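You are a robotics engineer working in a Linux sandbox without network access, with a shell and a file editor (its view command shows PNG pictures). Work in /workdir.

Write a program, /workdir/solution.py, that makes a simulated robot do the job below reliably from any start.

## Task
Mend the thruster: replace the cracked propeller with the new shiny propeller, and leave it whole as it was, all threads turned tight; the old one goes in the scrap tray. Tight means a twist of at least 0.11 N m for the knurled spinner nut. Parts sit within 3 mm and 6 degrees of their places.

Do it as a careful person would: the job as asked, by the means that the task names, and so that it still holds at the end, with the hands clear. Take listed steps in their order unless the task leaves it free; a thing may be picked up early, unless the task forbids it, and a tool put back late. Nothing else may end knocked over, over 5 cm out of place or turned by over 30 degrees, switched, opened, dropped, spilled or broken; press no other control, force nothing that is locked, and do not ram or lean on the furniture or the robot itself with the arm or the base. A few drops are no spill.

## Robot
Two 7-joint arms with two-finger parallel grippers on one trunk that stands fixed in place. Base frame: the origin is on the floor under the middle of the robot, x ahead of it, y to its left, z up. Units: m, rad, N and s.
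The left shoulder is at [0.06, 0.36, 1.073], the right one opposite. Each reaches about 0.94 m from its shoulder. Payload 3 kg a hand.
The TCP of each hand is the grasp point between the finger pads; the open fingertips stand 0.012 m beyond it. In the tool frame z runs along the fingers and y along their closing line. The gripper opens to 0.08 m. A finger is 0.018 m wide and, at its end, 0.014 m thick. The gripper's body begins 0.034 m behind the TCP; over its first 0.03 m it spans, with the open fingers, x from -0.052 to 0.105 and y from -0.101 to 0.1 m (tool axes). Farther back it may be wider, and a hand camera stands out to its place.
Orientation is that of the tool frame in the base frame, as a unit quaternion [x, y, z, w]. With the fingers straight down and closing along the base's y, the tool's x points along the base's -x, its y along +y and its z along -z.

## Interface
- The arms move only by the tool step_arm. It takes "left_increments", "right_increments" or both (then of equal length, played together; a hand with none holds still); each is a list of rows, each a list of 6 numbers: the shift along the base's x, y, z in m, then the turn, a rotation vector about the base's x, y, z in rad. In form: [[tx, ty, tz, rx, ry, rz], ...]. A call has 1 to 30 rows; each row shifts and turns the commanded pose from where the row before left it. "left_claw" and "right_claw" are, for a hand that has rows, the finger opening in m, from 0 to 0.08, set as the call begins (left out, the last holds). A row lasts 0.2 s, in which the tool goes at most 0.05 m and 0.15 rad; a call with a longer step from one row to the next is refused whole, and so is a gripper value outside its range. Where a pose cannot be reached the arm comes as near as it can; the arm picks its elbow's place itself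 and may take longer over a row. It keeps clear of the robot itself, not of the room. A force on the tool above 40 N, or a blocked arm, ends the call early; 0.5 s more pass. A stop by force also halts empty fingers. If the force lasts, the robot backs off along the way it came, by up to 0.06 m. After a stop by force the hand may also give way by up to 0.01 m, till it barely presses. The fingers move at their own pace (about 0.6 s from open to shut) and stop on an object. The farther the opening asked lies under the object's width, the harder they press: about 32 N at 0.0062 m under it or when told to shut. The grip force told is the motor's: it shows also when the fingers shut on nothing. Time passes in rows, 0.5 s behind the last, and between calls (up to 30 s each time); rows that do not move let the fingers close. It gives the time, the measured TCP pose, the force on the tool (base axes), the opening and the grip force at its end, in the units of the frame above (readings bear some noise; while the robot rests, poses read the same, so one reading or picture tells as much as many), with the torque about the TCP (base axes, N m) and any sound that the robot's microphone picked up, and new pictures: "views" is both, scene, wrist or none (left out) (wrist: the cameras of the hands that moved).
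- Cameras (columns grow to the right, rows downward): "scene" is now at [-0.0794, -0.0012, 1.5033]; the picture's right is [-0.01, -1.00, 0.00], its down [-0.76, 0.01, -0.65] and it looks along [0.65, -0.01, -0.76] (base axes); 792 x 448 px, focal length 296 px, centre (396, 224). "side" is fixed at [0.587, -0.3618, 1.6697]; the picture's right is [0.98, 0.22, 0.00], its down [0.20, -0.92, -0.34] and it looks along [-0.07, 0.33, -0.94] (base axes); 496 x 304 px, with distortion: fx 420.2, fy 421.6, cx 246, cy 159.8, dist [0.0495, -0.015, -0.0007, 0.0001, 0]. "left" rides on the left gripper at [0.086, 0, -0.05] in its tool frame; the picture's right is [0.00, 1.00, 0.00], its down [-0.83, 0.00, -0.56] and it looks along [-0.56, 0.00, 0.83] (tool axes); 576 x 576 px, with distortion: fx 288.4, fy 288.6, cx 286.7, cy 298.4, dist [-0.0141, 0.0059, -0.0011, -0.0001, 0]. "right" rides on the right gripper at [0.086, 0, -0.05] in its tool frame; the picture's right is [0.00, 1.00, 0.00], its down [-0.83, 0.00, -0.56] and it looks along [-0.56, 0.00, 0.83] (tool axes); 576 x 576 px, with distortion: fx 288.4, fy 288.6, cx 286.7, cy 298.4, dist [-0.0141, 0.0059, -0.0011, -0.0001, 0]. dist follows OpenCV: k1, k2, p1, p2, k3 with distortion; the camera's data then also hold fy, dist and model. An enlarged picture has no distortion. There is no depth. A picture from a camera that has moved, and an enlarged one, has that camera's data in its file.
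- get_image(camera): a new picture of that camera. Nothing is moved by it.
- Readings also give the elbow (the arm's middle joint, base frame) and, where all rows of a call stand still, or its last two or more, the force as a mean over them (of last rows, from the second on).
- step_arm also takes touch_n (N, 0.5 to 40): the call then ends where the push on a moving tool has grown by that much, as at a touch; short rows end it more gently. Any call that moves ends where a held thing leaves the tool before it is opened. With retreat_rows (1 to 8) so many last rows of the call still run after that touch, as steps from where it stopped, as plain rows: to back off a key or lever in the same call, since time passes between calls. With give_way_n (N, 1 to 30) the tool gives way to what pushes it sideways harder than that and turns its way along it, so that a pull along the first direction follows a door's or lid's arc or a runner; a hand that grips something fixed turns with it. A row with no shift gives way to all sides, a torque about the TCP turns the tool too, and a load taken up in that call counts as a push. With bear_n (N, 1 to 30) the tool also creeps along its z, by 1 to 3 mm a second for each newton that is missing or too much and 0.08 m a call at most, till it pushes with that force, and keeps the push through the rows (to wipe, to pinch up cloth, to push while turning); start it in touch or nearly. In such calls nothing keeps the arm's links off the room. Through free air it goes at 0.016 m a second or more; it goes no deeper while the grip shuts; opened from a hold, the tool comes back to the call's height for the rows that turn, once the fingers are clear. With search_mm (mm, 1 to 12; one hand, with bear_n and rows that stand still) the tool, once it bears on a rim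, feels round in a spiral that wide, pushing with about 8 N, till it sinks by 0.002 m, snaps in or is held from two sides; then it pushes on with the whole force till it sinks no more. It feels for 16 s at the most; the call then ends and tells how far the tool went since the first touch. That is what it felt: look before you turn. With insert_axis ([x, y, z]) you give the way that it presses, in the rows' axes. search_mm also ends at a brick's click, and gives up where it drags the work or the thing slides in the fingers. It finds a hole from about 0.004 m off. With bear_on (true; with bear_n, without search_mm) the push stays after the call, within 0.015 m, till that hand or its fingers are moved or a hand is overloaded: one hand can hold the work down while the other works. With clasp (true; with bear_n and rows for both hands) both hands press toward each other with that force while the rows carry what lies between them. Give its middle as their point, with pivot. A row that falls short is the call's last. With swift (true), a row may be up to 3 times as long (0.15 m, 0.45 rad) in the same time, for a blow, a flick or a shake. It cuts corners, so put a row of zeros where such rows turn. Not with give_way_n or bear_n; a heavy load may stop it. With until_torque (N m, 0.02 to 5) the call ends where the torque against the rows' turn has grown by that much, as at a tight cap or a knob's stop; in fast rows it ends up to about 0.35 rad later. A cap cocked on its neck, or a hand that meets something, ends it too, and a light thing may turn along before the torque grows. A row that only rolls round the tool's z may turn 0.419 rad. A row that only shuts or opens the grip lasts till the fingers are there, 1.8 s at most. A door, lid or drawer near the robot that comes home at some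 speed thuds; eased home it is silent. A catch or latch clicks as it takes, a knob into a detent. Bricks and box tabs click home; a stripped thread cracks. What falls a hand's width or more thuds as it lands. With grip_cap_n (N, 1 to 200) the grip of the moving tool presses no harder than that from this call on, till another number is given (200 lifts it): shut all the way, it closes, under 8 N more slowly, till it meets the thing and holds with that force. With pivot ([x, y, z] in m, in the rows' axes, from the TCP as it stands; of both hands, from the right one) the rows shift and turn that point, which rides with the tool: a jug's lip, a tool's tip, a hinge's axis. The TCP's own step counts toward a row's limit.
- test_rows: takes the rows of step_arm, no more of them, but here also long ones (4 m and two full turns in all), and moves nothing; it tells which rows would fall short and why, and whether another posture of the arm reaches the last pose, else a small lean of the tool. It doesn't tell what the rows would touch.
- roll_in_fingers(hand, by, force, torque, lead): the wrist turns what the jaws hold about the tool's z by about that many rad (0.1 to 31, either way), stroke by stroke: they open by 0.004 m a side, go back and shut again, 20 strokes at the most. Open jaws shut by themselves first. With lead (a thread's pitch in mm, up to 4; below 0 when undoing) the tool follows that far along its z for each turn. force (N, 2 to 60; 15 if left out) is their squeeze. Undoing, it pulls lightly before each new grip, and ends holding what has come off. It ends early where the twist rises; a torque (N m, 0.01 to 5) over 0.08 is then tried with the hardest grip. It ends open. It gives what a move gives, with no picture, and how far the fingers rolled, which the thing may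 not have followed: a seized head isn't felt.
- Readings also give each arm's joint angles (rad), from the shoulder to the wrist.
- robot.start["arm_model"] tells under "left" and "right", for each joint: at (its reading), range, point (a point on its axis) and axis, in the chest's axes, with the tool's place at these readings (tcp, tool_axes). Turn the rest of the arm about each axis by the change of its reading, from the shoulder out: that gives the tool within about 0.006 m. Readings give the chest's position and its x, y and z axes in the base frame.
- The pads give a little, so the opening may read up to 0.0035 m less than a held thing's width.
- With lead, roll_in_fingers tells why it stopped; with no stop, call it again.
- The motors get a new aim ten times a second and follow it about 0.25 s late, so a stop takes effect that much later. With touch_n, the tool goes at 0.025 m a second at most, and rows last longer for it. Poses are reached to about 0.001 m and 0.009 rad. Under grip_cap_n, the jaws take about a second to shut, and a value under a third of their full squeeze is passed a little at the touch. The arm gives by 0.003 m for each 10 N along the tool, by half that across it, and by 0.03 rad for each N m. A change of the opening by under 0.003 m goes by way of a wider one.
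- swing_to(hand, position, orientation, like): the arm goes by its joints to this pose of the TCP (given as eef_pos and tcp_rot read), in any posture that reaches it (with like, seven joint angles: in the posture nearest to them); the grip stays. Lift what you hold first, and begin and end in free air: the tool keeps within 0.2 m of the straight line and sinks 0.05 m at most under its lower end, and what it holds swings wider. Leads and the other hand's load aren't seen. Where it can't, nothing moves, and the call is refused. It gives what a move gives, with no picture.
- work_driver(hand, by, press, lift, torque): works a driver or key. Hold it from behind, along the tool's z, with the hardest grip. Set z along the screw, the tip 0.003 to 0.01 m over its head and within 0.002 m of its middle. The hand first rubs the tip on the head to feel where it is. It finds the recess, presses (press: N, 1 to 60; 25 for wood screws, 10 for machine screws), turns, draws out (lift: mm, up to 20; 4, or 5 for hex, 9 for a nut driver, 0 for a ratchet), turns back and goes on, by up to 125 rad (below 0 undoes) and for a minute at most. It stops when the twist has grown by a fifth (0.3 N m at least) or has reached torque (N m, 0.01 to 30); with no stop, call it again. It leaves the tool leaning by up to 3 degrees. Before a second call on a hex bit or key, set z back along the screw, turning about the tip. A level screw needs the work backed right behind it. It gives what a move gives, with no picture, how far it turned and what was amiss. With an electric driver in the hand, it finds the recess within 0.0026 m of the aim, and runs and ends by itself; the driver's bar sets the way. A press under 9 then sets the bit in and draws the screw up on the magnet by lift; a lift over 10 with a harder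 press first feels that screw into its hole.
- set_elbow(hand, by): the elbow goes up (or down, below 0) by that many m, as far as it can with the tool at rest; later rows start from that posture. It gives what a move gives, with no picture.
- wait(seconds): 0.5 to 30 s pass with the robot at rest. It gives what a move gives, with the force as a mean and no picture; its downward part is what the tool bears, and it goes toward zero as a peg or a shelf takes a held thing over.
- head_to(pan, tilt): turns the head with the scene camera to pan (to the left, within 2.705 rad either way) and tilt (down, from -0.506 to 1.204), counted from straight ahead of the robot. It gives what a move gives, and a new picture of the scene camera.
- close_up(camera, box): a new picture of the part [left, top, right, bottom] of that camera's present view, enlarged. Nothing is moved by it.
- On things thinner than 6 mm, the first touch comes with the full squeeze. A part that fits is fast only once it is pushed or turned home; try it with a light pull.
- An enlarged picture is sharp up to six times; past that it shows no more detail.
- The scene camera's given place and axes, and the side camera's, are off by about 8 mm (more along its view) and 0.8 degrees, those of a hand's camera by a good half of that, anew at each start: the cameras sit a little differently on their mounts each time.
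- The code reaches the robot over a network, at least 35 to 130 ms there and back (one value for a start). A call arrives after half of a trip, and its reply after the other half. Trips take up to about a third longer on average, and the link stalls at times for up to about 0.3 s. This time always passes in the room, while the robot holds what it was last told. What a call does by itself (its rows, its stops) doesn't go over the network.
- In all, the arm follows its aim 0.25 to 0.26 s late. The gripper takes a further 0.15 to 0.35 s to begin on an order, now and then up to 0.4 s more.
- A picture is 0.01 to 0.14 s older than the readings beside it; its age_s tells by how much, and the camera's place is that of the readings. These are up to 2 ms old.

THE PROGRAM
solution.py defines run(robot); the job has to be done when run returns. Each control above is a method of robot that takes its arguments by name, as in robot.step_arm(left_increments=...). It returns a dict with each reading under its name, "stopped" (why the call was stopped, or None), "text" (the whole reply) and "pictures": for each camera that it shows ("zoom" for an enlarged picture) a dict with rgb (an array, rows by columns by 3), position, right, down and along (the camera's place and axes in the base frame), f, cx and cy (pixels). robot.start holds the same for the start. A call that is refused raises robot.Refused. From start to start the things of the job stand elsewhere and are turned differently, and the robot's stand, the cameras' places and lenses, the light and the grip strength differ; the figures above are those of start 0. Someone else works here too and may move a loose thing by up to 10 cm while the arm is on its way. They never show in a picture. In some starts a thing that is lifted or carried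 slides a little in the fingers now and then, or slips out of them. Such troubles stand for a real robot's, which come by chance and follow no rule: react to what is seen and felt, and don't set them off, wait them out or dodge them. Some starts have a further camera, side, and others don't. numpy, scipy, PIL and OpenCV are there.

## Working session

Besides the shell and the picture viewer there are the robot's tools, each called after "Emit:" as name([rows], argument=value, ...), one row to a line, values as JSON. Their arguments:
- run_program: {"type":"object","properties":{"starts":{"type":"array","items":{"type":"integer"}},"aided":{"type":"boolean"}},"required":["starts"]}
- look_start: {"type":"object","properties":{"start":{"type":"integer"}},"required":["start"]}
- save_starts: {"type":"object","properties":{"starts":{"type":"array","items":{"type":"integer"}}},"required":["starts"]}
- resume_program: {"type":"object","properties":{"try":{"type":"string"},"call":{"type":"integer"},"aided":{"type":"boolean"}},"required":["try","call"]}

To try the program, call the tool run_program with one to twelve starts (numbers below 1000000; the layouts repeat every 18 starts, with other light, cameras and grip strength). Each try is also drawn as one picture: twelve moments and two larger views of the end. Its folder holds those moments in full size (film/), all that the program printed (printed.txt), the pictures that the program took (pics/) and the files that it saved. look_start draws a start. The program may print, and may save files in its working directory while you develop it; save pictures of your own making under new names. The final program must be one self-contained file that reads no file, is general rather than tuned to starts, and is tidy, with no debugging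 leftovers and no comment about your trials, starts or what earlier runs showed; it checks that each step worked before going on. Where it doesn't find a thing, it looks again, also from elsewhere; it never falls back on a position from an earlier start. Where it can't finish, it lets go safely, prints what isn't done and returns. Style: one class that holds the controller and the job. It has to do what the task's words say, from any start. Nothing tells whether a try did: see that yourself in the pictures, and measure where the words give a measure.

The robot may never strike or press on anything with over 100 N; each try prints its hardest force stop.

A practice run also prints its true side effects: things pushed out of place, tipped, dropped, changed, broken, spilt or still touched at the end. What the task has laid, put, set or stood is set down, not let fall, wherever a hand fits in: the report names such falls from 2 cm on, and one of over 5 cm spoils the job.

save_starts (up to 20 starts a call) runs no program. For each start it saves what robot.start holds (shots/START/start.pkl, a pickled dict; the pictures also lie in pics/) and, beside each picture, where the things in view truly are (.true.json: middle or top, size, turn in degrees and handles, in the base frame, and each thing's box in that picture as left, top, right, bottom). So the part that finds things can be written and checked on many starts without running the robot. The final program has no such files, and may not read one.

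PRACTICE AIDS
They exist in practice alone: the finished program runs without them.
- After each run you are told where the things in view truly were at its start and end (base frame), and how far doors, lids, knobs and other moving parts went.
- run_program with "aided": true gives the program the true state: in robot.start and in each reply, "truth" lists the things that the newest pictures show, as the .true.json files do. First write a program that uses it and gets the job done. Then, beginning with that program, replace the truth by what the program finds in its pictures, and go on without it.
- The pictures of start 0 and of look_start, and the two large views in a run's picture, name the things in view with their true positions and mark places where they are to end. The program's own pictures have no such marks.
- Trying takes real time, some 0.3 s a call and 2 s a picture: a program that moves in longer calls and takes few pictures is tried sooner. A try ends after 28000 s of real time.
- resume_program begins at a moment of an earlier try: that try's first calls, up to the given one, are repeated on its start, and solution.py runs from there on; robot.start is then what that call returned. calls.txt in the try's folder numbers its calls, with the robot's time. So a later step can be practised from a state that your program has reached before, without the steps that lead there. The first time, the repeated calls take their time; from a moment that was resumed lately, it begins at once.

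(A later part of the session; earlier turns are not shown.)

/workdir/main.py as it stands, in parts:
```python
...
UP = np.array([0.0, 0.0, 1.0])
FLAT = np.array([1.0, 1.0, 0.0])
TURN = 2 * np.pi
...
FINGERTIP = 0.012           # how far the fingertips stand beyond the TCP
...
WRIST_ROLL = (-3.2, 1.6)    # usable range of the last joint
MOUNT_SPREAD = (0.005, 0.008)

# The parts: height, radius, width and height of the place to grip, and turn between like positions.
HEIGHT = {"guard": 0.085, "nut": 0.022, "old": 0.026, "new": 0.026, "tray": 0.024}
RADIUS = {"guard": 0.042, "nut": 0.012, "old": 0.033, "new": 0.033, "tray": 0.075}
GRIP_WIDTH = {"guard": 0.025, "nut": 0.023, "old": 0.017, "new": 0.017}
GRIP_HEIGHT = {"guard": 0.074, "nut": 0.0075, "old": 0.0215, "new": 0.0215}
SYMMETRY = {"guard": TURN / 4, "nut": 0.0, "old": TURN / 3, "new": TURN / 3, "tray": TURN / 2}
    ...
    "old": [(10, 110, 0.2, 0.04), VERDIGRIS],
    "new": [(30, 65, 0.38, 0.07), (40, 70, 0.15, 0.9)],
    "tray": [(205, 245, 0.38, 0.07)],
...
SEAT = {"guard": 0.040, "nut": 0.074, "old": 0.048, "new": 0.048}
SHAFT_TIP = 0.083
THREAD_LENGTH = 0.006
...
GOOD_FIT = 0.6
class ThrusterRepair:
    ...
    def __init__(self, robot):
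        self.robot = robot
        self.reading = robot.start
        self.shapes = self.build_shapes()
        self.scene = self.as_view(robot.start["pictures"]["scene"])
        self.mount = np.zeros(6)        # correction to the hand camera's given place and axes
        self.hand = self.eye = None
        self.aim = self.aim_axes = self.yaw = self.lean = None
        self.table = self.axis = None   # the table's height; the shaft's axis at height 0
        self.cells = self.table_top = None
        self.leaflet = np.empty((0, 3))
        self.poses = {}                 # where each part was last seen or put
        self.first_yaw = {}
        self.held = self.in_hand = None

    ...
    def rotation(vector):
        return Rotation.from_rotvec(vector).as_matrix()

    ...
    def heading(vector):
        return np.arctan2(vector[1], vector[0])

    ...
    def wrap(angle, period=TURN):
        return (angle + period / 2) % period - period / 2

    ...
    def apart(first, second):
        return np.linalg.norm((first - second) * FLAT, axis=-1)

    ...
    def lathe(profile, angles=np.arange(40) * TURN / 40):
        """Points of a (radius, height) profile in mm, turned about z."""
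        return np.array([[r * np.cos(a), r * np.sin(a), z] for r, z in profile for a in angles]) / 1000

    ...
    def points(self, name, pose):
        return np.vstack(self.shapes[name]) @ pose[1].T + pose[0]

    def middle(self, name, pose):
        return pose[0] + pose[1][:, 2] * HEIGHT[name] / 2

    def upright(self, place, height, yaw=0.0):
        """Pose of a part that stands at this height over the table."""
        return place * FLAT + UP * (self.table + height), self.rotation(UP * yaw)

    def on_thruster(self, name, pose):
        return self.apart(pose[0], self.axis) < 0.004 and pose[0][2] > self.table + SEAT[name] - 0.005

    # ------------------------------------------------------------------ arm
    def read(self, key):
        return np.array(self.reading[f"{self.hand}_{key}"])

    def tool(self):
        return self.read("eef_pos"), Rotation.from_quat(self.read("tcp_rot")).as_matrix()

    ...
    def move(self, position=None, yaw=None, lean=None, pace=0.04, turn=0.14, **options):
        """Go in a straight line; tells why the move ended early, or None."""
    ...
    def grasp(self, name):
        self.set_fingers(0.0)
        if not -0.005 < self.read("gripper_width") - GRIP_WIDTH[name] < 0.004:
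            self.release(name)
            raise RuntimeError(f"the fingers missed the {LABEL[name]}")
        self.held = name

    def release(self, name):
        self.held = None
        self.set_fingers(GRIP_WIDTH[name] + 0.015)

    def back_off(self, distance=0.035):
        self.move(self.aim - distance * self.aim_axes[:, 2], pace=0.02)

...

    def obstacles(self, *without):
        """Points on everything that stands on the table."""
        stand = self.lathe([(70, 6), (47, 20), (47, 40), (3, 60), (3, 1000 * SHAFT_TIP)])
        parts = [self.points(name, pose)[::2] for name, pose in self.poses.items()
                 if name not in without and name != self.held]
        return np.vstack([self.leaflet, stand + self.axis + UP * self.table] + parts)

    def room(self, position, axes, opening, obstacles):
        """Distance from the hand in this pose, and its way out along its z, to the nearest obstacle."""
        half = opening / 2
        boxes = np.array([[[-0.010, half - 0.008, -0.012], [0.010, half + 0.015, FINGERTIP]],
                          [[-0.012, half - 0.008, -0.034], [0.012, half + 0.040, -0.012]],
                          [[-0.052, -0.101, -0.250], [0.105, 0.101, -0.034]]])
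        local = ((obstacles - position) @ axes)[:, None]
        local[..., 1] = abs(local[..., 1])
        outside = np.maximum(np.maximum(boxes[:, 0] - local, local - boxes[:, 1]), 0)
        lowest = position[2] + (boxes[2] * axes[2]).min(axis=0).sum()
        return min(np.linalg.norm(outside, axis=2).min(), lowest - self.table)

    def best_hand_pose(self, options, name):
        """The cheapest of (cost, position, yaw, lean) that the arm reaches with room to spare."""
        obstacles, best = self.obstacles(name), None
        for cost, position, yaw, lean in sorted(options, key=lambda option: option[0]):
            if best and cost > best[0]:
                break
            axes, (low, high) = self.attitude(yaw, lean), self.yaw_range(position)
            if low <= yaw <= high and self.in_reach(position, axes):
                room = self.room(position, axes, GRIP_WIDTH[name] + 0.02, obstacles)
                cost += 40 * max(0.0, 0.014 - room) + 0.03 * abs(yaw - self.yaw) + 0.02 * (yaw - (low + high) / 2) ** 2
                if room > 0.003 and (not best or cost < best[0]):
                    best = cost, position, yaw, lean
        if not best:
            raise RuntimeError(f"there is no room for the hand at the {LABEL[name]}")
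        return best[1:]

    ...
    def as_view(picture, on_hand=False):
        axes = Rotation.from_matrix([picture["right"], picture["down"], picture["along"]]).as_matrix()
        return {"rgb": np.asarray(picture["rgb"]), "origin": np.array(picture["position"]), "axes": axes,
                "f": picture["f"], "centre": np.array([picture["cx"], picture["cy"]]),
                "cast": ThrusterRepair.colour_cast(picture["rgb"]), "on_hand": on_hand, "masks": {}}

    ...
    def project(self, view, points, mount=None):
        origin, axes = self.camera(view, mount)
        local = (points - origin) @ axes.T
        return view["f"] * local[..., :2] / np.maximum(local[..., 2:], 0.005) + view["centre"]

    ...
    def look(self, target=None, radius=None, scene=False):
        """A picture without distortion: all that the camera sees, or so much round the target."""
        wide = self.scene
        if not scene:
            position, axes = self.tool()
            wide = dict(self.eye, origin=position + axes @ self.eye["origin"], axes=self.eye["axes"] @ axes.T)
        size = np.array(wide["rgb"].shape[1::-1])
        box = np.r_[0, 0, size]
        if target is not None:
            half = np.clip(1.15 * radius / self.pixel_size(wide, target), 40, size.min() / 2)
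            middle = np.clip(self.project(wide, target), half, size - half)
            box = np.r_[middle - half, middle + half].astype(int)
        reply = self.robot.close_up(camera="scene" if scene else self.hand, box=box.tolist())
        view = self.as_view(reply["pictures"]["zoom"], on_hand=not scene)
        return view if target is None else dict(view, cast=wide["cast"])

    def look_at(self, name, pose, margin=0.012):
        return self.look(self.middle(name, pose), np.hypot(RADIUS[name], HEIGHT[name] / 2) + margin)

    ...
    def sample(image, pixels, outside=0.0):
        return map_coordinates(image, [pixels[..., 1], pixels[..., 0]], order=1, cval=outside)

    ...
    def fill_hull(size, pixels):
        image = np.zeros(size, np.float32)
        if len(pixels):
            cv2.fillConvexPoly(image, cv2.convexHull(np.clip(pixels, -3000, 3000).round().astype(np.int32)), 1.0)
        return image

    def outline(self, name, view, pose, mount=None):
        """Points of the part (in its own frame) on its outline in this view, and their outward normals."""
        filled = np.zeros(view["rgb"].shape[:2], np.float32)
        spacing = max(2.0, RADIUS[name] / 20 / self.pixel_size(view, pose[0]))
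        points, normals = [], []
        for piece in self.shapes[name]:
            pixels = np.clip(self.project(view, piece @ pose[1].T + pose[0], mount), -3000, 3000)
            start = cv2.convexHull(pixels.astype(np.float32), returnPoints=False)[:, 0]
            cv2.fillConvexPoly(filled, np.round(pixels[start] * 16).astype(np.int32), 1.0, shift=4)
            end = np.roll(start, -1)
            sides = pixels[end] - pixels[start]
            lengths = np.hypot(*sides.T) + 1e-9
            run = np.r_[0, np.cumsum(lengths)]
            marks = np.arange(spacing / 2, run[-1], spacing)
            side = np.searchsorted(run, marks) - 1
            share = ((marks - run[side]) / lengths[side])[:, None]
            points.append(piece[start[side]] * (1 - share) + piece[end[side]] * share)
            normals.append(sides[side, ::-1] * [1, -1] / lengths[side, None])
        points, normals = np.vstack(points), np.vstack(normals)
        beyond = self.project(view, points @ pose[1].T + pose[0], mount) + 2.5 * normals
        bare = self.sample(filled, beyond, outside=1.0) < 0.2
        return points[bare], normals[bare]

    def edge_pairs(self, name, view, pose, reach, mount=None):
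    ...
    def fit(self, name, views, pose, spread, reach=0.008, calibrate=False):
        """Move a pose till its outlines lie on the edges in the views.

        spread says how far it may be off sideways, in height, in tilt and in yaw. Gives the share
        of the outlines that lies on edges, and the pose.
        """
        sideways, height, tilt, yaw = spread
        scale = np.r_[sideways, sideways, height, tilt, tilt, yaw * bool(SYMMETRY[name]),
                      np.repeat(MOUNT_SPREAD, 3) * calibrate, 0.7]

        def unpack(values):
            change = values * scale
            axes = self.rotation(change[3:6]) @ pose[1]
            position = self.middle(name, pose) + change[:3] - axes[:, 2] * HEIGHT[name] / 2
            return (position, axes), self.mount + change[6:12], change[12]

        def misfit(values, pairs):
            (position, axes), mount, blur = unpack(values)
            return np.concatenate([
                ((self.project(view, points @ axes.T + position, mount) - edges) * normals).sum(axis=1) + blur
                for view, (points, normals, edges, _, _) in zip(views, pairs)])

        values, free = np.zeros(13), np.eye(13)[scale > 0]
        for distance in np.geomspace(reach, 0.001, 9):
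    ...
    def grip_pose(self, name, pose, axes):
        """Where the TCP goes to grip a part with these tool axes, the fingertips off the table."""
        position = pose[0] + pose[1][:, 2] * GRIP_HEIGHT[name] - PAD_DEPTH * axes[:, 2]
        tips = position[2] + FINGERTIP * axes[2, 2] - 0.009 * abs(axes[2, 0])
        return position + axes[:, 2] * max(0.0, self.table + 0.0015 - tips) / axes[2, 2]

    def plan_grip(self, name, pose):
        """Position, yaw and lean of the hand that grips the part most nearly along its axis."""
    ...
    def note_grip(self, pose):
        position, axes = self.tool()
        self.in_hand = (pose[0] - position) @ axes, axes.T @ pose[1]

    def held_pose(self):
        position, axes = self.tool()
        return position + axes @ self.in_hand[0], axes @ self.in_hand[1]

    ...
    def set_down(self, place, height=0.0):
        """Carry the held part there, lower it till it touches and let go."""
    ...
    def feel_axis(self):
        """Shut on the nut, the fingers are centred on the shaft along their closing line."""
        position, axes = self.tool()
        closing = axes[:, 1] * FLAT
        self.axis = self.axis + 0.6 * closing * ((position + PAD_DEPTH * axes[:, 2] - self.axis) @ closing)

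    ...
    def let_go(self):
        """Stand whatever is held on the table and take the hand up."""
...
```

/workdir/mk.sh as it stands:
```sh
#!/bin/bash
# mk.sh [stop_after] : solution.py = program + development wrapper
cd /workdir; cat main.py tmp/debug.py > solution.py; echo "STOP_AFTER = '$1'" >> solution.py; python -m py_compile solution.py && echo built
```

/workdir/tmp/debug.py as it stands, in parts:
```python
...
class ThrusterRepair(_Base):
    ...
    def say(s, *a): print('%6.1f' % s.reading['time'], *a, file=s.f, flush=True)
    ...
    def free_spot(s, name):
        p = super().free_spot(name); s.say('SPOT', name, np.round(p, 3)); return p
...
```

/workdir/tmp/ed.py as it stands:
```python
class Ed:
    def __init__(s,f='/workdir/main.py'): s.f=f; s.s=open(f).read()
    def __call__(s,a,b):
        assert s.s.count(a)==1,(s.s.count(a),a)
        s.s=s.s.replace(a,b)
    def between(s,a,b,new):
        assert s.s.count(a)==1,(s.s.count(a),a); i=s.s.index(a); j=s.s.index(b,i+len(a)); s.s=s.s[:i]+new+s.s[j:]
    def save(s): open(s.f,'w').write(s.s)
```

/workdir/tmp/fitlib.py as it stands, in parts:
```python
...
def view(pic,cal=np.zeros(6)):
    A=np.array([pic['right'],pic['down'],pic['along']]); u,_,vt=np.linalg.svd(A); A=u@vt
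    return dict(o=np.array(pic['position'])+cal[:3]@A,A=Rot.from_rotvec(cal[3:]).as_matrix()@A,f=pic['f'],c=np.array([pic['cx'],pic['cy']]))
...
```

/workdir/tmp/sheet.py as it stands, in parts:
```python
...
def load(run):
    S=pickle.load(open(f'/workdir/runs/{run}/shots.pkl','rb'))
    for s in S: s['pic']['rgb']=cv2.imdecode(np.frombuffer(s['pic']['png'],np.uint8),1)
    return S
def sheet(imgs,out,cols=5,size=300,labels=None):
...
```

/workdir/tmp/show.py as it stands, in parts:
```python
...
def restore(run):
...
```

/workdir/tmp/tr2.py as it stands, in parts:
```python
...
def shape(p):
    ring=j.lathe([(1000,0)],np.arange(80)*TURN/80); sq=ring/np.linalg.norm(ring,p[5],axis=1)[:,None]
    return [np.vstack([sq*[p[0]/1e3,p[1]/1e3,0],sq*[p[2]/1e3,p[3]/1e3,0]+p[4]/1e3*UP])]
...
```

View /workdir/tmp/sheet.png

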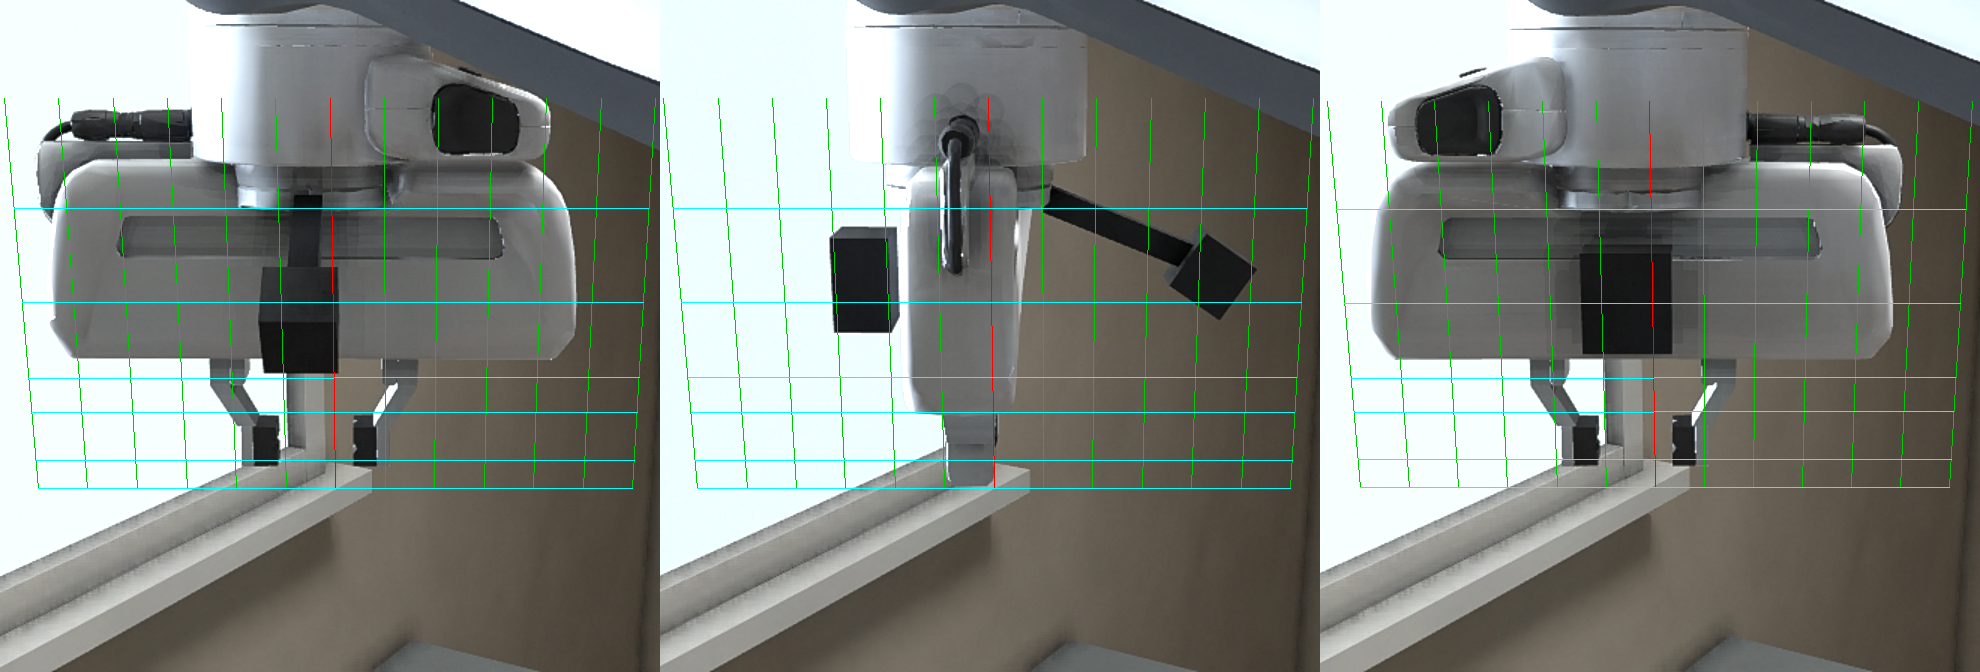

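```bash
cd /workdir; cat > tmp/st.py <<'EOF'
from show import *
j,D=restore('018_start12'); ims=[]
V=D['views']; print([(v['id'],v['rgb'].shape[0]) for v in V][20:])
for i in (33,34,23,31):
    v=V[i]; im=cv2.resize(np.clip(v['rgb']*1.6,0,255).astype(np.uint8),(800,800)); k=800/v['rgb'].shape[0]
    def dr(P,c):
        for u in (k*j.project(v,P+j.axis+UP*0.74)).astype(int).tolist(): cv2.circle(im,tuple(u),1,c,-1)
    A=np.arange(120)*TURN/120
    dr(j.lathe([(44,40),(37,40)],A),(0,255,0)); dr(j.lathe([(44,14)],A),(255,255,0)); dr(j.lathe([(9,48),(16,35)],A[::2]),(255,0,255)); dr(j.lathe([(2.5,83)],A[::6]),(255,0,0))
    s=np.linspace(-.05,.05,40); sq=np.vstack([np.c_[s,0*s+.05,0*s+.005]@j.rotation(UP*(q*TURN/4+TURN/8)).T for q in range(4)]); dr(sq,(0,255,255))
    ims.append(im)
cv2.imwrite('/workdir/tmp/sheet.png',np.hstack(ims[:2])[...,::-1])
EOF
cd tmp; python st.py
```

```text
[(20, 576), (21, 576), (22, 576), (23, 576), (24, 576), (25, 576), (26, 576), (27, 576), (28, 576), (29, 576), (30, 576), (31, 576), (32, 576), (33, 576), (34, 576), (35, 576), (36, 576), (37, 576), (38, 576), (39, 576), (40, 576)]
```

View /workdir/tmp/sheet.png

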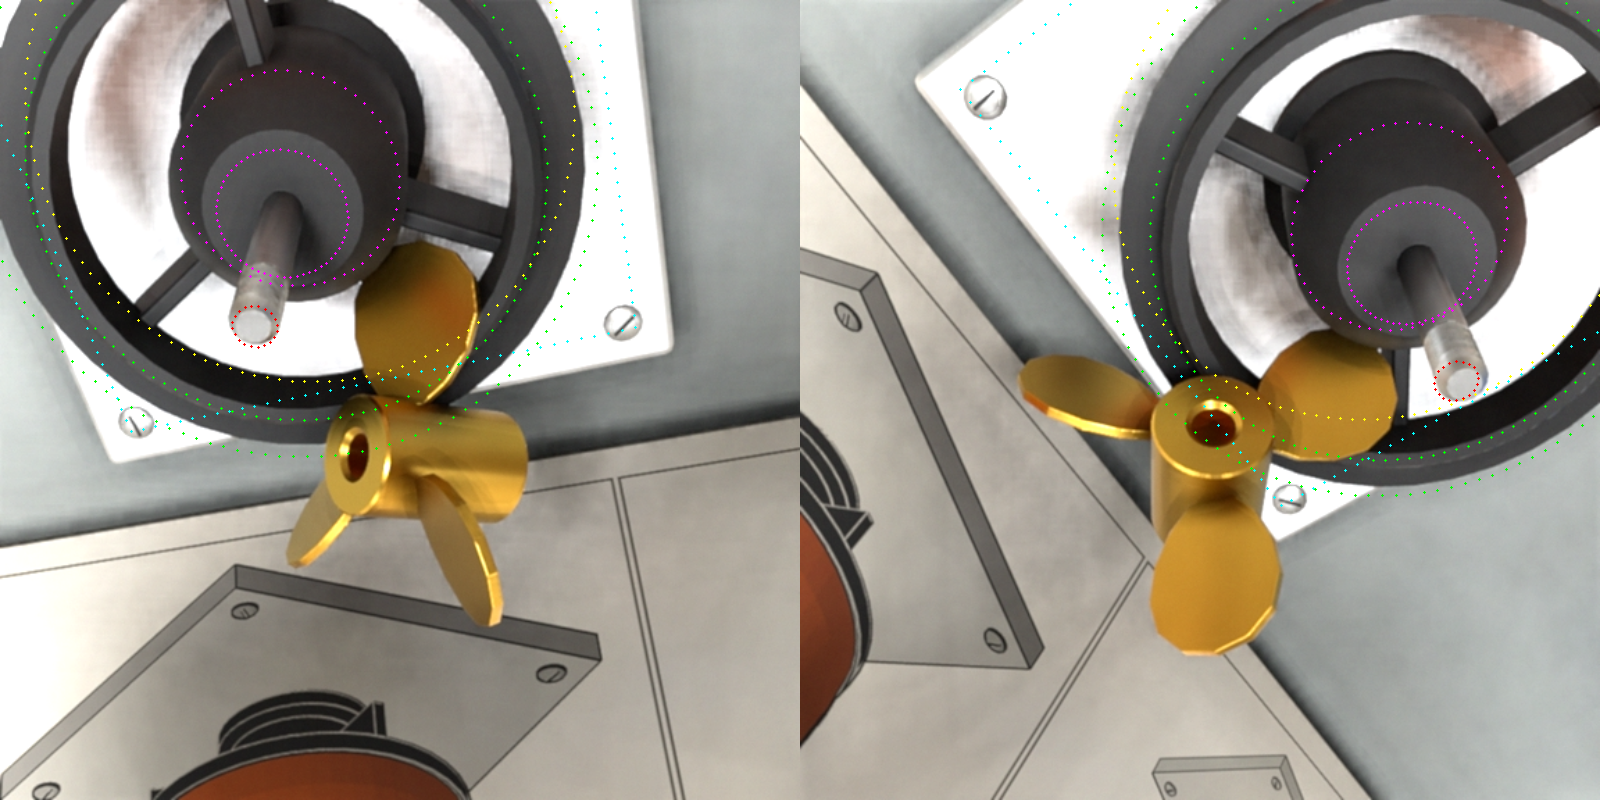

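```bash
cd /workdir; cat > tmp/e4.py <<'EOF'
import sys; sys.path.insert(0,'/workdir/tmp')
from ed import Ed
e=Ed()
e('''MOUNT_SPREAD = (0.005, 0.008)
''','''MOUNT_SPREAD = (0.005, 0.008)
HAND_BODY = np.array([      # boxes as (least, greatest) of x, |y| and z in the tool frame
    [[-0.024, 0, -0.25], [0.024, 0.102, -0.034]],
    [[-0.054, 0, -0.25], [0.110, 0.020, -0.036]],
    [[-0.066, 0, -0.25], [0.066, 0.104, -0.095]],
])
''')
e('''        return self.apart(pose[0], self.axis) < 0.004 and pose[0][2] > self.table + SEAT[name] - 0.005
''','''        """Whether the part sits on its seat or, the nut, on its thread."""
        lift = pose[0][2] - self.table - SEAT[name] - (name == "nut") * THREAD_LENGTH / 2
        return self.apart(pose[0], self.axis) < 0.004 and abs(lift) < 0.005 and self.tilt(pose) < 0.15
''')
e.between('''    def obstacles(self, *without):''','''    def best_hand_pose''','''    def obstacles(self, *without):
        """Points on everything that stands on the table."""
        steps = np.linspace(-0.058, 0.058, 13)
        plate = np.array([[x, y, 0.008] for x in steps for y in steps]) @ self.rotation(UP * self.first_yaw["guard"]).T
        body = self.lathe([(42, 30), (42, 40), (35, 46), (26, 34), (18, 36), (11, 48)])
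        shaft = self.lathe([(3, height) for height in np.linspace(55, 1000 * SHAFT_TIP, 5)], np.arange(4) * TURN / 4)
        parts = [self.points(name, pose)[::2] for name, pose in self.poses.items()
                 if name not in without and name != self.held]
        return np.vstack([self.leaflet, np.vstack([plate, body, shaft]) + self.axis + UP * self.table] + parts)

    def room(self, position, axes, opening, obstacles):
        """Distance from the hand in this pose, and its way out along its z, to the nearest obstacle."""
        half = opening / 2
        boxes = np.vstack([HAND_BODY, [[[-0.009, half - 0.008, -0.008], [0.009, half + 0.014, FINGERTIP]],
                                       [[-0.011, half - 0.008, -0.034], [0.011, half + 0.027, -0.008]]]])
        local = ((obstacles - position) @ axes)[:, None]
        local[..., 1] = abs(local[..., 1])
        outside = np.maximum(np.maximum(boxes[:, 0] - local, local - boxes[:, 1]), 0)
        lowest = position[2] + (HAND_BODY * axes[2]).min(axis=1).sum(axis=1).min()
        return min(np.linalg.norm(outside, axis=2).min(), lowest - self.table)

''')
e('''        self.first_yaw = {}
''','''        self.first_yaw = {"guard": 0.0}
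''')
e('''        return view if target is None else dict(view, cast=wide["cast"])
''','''        if target is not None:
            view["cast"] = wide["cast"]
        if not scene:
            view["tool"] = position, axes, self.read("gripper_width")
        return view
''')
e('''        beyond = self.project(view, points @ pose[1].T + pose[0], mount) + 2.5 * normals
        bare = self.sample(filled, beyond, outside=1.0) < 0.2
        return points[bare], normals[bare]
''','''        placed = points @ pose[1].T + pose[0]
        beyond = self.project(view, placed, mount) + 2.5 * normals
        bare = self.sample(filled, beyond, outside=1.0) < 0.2
        if view["on_hand"]:
            bare &= ~self.behind_fingers(view, placed, beyond)
        return points[bare], normals[bare]

    def behind_fingers(self, view, points, pixels):
        position, axes, opening = view["tool"]
        finger = np.array([[x, opening / 2 + y, z] for x in (-0.01, 0.01)
                           for y, z in ((0, 0.013), (0.015, 0.013), (0, -0.04), (0.03, -0.04))])
        covered = sum(self.fill_hull(view["rgb"].shape[:2], self.project(view, finger * [1, side, 1] @ axes.T + position))
                      for side in (-1, 1))
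        return (self.sample(covered, pixels) > 0.2) & ((points - position) @ axes[:, 0] < 0.009)
''')
e('''        spread says how far it may be off sideways, in height, in tilt and in yaw. Gives the share
        of the outlines that lies on edges, and the pose.
        """
        sideways, height, tilt, yaw = spread
        scale = np.r_[sideways, sideways, height, tilt, tilt, yaw * bool(SYMMETRY[name]),
                      np.repeat(MOUNT_SPREAD, 3) * calibrate, 0.7]

        def unpack(values):
            change = values * scale
            axes = self.rotation(change[3:6]) @ pose[1]
            position = self.middle(name, pose) + change[:3] - axes[:, 2] * HEIGHT[name] / 2
            return (position, axes), self.mount + change[6:12], change[12]
''','''        spread says how far it may be off sideways, in height, in tilt and in yaw; a held part can
        only tilt about the line between the pads. Gives the share of the outlines that lies on
        edges, and the pose.
        """
        sideways, height, tilt, yaw = spread
        held = name == self.held
        frame, pivot = (views[0]["tool"][1], GRIP_HEIGHT[name]) if held else (np.eye(3), HEIGHT[name] / 2)
        scale = np.r_[sideways, sideways, height, tilt * (not held), tilt, yaw * bool(SYMMETRY[name]),
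                      np.repeat(MOUNT_SPREAD, 3) * calibrate, 0.7]

        def unpack(values):
            change = values * scale
            axes = self.rotation(frame @ change[3:6]) @ pose[1]
            position = pose[0] + frame @ change[:3] + (pose[1] - axes)[:, 2] * pivot
            return (position, axes), self.mount + change[6:12], change[12]
''')
e('"new": [(30, 65, 0.38, 0.07)','"new": [(22, 65, 0.38, 0.07)')
e.save()
EOF
python tmp/e4.py; cat > tmp/ev3.py <<'EOF'
from show import *
import sys
def addtool(j,D,r):
    k=int(r.split('start')[1]); st=pickle.load(open(f'/workdir/shots/{k}/start.pkl','rb')); h=j.hand
    p=j.as_view(st['pictures'][h]); A=Rotation.from_quat(st[f'{h}_tcp_rot']).as_matrix(); off=(p['origin']-st[f'{h}_eef_pos'])@A; E=p['axes']@A
    for v in D['views']:
        if v['on_hand'] and 'tool' not in v: B=v['axes'].T@E; v['tool']=(v['origin']-B@off,B,0.08)
if __name__=='__main__':
  R={}
  for r in sys.argv[1:]:
    j,D=restore(r); addtool(j,D,r)
    for tag,name,ids,score,pose,mount,T in D['fits']:
        if tag!='FIT' or len(ids)!=1 or T is None or T['tilt']>1: continue
        v=D['views'][ids[0]]; p,A,_=v['tool']; 
        if abs(np.linalg.norm(j.grip_pose(name,pose,A)-p))>0.008 or pose[0][2]<0.76 or A[2,2]>-0.999: continue
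        v['tool']=p,A,GRIP_WIDTH[name]; j.mount=mount; j.held=name
        ax=j.rotation(UP*np.radians(T['yaw'])); tp=np.array(T['centre'])-UP*HEIGHT[name]/2-(ax@[0.006,0,0] if name in('old','new') else 0)
        tp=tp-A[:,1]*((tp-p)@A[:,1])
        for dz in (0,0.006):
            s,q=j.fit(name,[v],(tp+UP*dz,ax),(0.0001,0.004,0.03,0.1))
            R.setdefault((name,dz),[]).append(np.r_[s,(q[0]-tp)@A*1000,np.degrees(j.wrap(np.arctan2(q[1][:,2]@A[:,0],q[1][2,2]))),np.degrees(j.wrap(j.heading(q[1][:,0])-j.heading(ax[:,0]),SYMMETRY[name] or 1e-9))])
  np.set_printoptions(suppress=True,linewidth=200,precision=2)
  for k,a in R.items(): a=np.array(a); print(k,len(a),'mean',a.mean(0),'min',a.min(0),'max',a.max(0))
EOF
cd tmp; python ev3.py 018_start{1,2,4,5,8,9,10,12,14,15,16,17}
```

```text
('guard', 0) 29 mean [ 0.81  0.5  -0.02 -0.27 -0.27  0.63] min [ 0.66 -0.52 -0.25 -2.64 -1.62 -0.91] max [0.93 2.2  0.24 1.14 0.79 2.65]
('guard', 0.006) 29 mean [ 0.8   0.66 -0.02 -0.57 -0.38  0.54] min [ 0.66 -0.43 -0.29 -2.71 -1.8  -1.63] max [0.92 2.3  0.21 1.07 0.76 3.89]
('nut', 0) 37 mean [ 0.98 -0.15 -0.06 -1.08  1.   -0.  ] min [ 0.81 -0.39 -0.71 -2.05 -0.92 -0.  ] max [1.   0.03 0.59 0.32 2.53 0.  ]
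('nut', 0.006) 37 mean [ 0.98 -0.16 -0.06 -1.09  1.09 -0.  ] min [ 0.82 -0.64 -0.71 -2.07 -0.92 -0.  ] max [1.   0.01 0.59 0.32 3.54 0.  ]
('old', 0) 12 mean [ 0.86  0.02 -0.07 -0.42  0.02  0.71] min [ 0.56 -0.7  -0.41 -1.41 -2.47  0.14] max [1.   0.95 0.2  0.23 2.29 1.93]
('old', 0.006) 12 mean [ 0.78 -0.2  -0.06 -1.3   0.64  0.66] min [ 0.23 -3.34 -0.39 -8.44 -3.92 -1.32] max [1.   1.64 0.2  0.21 8.62 4.41]
('new', 0) 24 mean [ 0.91 -0.01 -0.14 -0.28  0.16  0.06] min [ 0.73 -1.12 -0.47 -1.58 -2.24 -1.27] max [1.   0.83 0.26 1.03 3.48 2.08]
('new', 0.006) 24 mean [ 0.91 -0.01 -0.15 -0.28  0.16  0.05] min [ 0.73 -1.08 -0.47 -1.57 -2.15 -1.32] max [1.   0.82 0.23 1.03 3.47 2.07]
```

```bash
cd /workdir; cat > tmp/e5.py <<'EOF'
import sys; sys.path.insert(0,'/workdir/tmp')
from ed import Ed
e=Ed()
e.between('''    def note_grip(self, pose):''','''    def held_pose(self):''','''    def note_grip(self, pose):
        """Note the held part's pose in the tool frame; the pads have centred it between them."""
        position, axes = self.tool()
        offset, turned = (pose[0] - position) @ axes, axes.T @ pose[1]
        offset[1] = -turned[1, 2] * GRIP_HEIGHT[self.held]
        self.in_hand = offset, turned

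''')
e.between('''        pose = self.held_pose()
        score, seen = self.fit(self.held,''','''        return self.held_pose()

    def hang''','''        name, (position, axes) = self.held, self.held_pose()
        views = [self.look_at(name, (position, axes))]
        score, seen = max((self.fit(name, views, (position - UP * slide, axes), (0.0001, 0.004, 0.03, 0.1))
                           for slide in (0.0, 0.007)), key=lambda result: result[0])
        moved = np.linalg.norm(seen[0] - position) > 0.003 or Rotation.from_matrix(seen[1] @ axes.T).magnitude() > 0.06
        if score > GOOD_FIT and moved:
            self.note_grip(seen)
''')
e('''        self.grasp("nut")
        self.feel_axis()
''','''        self.grasp("nut")
        self.note_grip(self.poses["nut"])
        self.feel_axis()
''')
e.between('''    def let_go(self):''','''    def attempt(self''','''    def let_go(self):
        """Stand whatever is held on the table, or else lower it where it is, and take the hand back."""
        for last_resort in (False, False, True):
            if self.held and not self.on_thruster(self.held, self.held_pose()):
                try:
                    if last_resort:
                        self.move(self.aim * FLAT + UP * self.table, pace=0.005, touch_n=3)
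                    else:
                        self.set_down(self.free_spot(self.held))
                except (RuntimeError, self.robot.Refused) as trouble:
                    print(f"Trouble while letting go: {trouble}")
        if self.held:
            self.poses[self.held] = self.held_pose()
            self.release(self.held)
        self.back_off()

''')
e('''        if score < GOOD_FIT - 0.1:
            return None
        if name in''','''        if score < GOOD_FIT - 0.1:
            return None
        if self.tilt(pose) < 0.06 and abs(pose[0][2] - self.table) < 0.0025:
            pose = self.upright(pose[0], 0.0, self.heading(pose[1][:, 0]))
        if name in''')
e('(0.005, 0.0003, 0.005, 0.1), 0.005)','(0.005, 0, 0, 0.1), 0.005)')
e.save()
d=Ed('/workdir/tmp/debug.py')
d("getattr(s, k) for k in ('table',","getattr(s, k) for k in ('first_yaw', 'yaw', 'table',")
d('''    def attempt(s, step):''','''    def note_grip(s, pose):
        super().note_grip(pose)
        if s.held != 'nut' or not s.on_thruster('nut', pose): s.say('GRIP', s.held, np.round(s.in_hand[0] * 1000, 1), np.round(s.in_hand[1][:, 2], 2))
    def tighten_nut(s, yaw):
        s.tw = []; r = super().tighten_nut(yaw); s.say('TIGHT', r, ' '.join('%d' % (100 * t) for t in s.tw), 'grip', s.read('grasp_force')); return r
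    def turn_nut(s, *a, **k):
        r = super().turn_nut(*a, **k)
        if hasattr(s, 'tw'): s.tw.append(s.read('moment')[2])
        return r
    def attempt(s, step):''')
d.save()
EOF
python tmp/e5.py; ./mk.sh; for s in 1 2 4 8 9 14 15 16 17; do echo $s $(grep -B45 "STEP refit_guard" runs/018_start$s/log.txt | awk '/AXIS/{s=""} /m1 /{for(i=1;i<=NF;i++) if($i=="M") s=s" "int($(i+1)*100)} END{print s}'); done; grep -n "new" runs/018_start14/log.txt | tail -4 | cut -c1-140
cat > tmp/reach.py <<'EOF'
from show import *
import sys
ims=[]
for r in sys.argv[1:]:
    j,D=restore(r); j.yaw=0.5; j.first_yaw={'guard':np.radians(D['T']['guard']['yaw'])}
    P={n:[f[4] for f in D['fits'] if f[1]==n and f[0].startswith('UPR') and f[3]>.8 and abs(f[4][0][2]-.74)<.003][-1] for n in('guard','nut','tray')}
    im=np.zeros((500,500,3),np.uint8); px=lambda p:tuple((250+1000*(np.array(p)-j.axis)[1::-1]*-1).astype(int).tolist())
    j.poses=P
    for p in j.obstacles(): cv2.circle(im,px(p),1,(90,90,90),-1)
    for dx in np.arange(-.16,.17,.02):
        for dy in np.arange(-.2,.17,.02):
            pl=j.axis+[dx,dy,0]; onp=abs(j.rotation(-UP*j.first_yaw['guard'])@[dx,dy,0]).max()<.058
            if np.hypot(dx,dy)<.052 or np.hypot(dx,dy)>.18 or j.apart(pl,P['guard'][0])<.06 or j.apart(pl,P['tray'][0])<.06 or j.apart(j.leaflet,pl).min()<.012: continue
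            try: _,_,lean=j.plan_grip('new',j.upright(pl,.008*onp)); c=(0,255,0) if abs(lean)<.05 else (255,255,0)
            except RuntimeError: c=(255,0,0)
            cv2.circle(im,px(pl),4,c,-1)
    ims.append(im)
cv2.imwrite('/workdir/tmp/sheet.png',np.hstack(ims)[...,::-1])
EOF
cd tmp; time python reach.py 018_start1 018_start4
```

```text
built
1 12 15 7 5 4 13 8 19 21 35 -1
2 9 9 17 16 21 20 28 3
4 10 10 22 21 20 16 10 9 10 9 23 32 23 1
8 11 8 8 12 27 26 20 18 -5
9 11 10 16 6 19 10 5 1 11 25 28 28 17 2
14 3 8 8 13 28 24 25 -2
15 4 4 4 19 14 27 28 24 -4
16 10 12 14 9 16 15 14 7 3 11 23 25 27 25 0
17 5 3 4 17 12 26 24 23 2
199: 278.2 FIT new [28] 0.99 [ 0.6982 -0.184   0.7408] tilt 0 yaw 32 err [0.3 0.1 0.8] dyaw 0 ttilt 0
201: 281.6 FIT new [29] 0.79 [ 0.698  -0.1843  0.7411] tilt 0 yaw 33 err [ 0.2 -0.3  1.1] dyaw 1 ttilt 0
207: 288.7 FIT new [30] 0.65 [0.6723 0.0346 0.8364] tilt 1 yaw 74 err [0.7 0.2 0.4] dyaw -1 ttilt 0
219: 304.9 FIT new [31] 0.63 [0.6719 0.0354 0.7892] tilt 2 yaw 81 err [ 1.  -0.5  1.2] dyaw -1 ttilt 0
real	0m18.015s
user	0m18.110s
sys	0m0.092s
```

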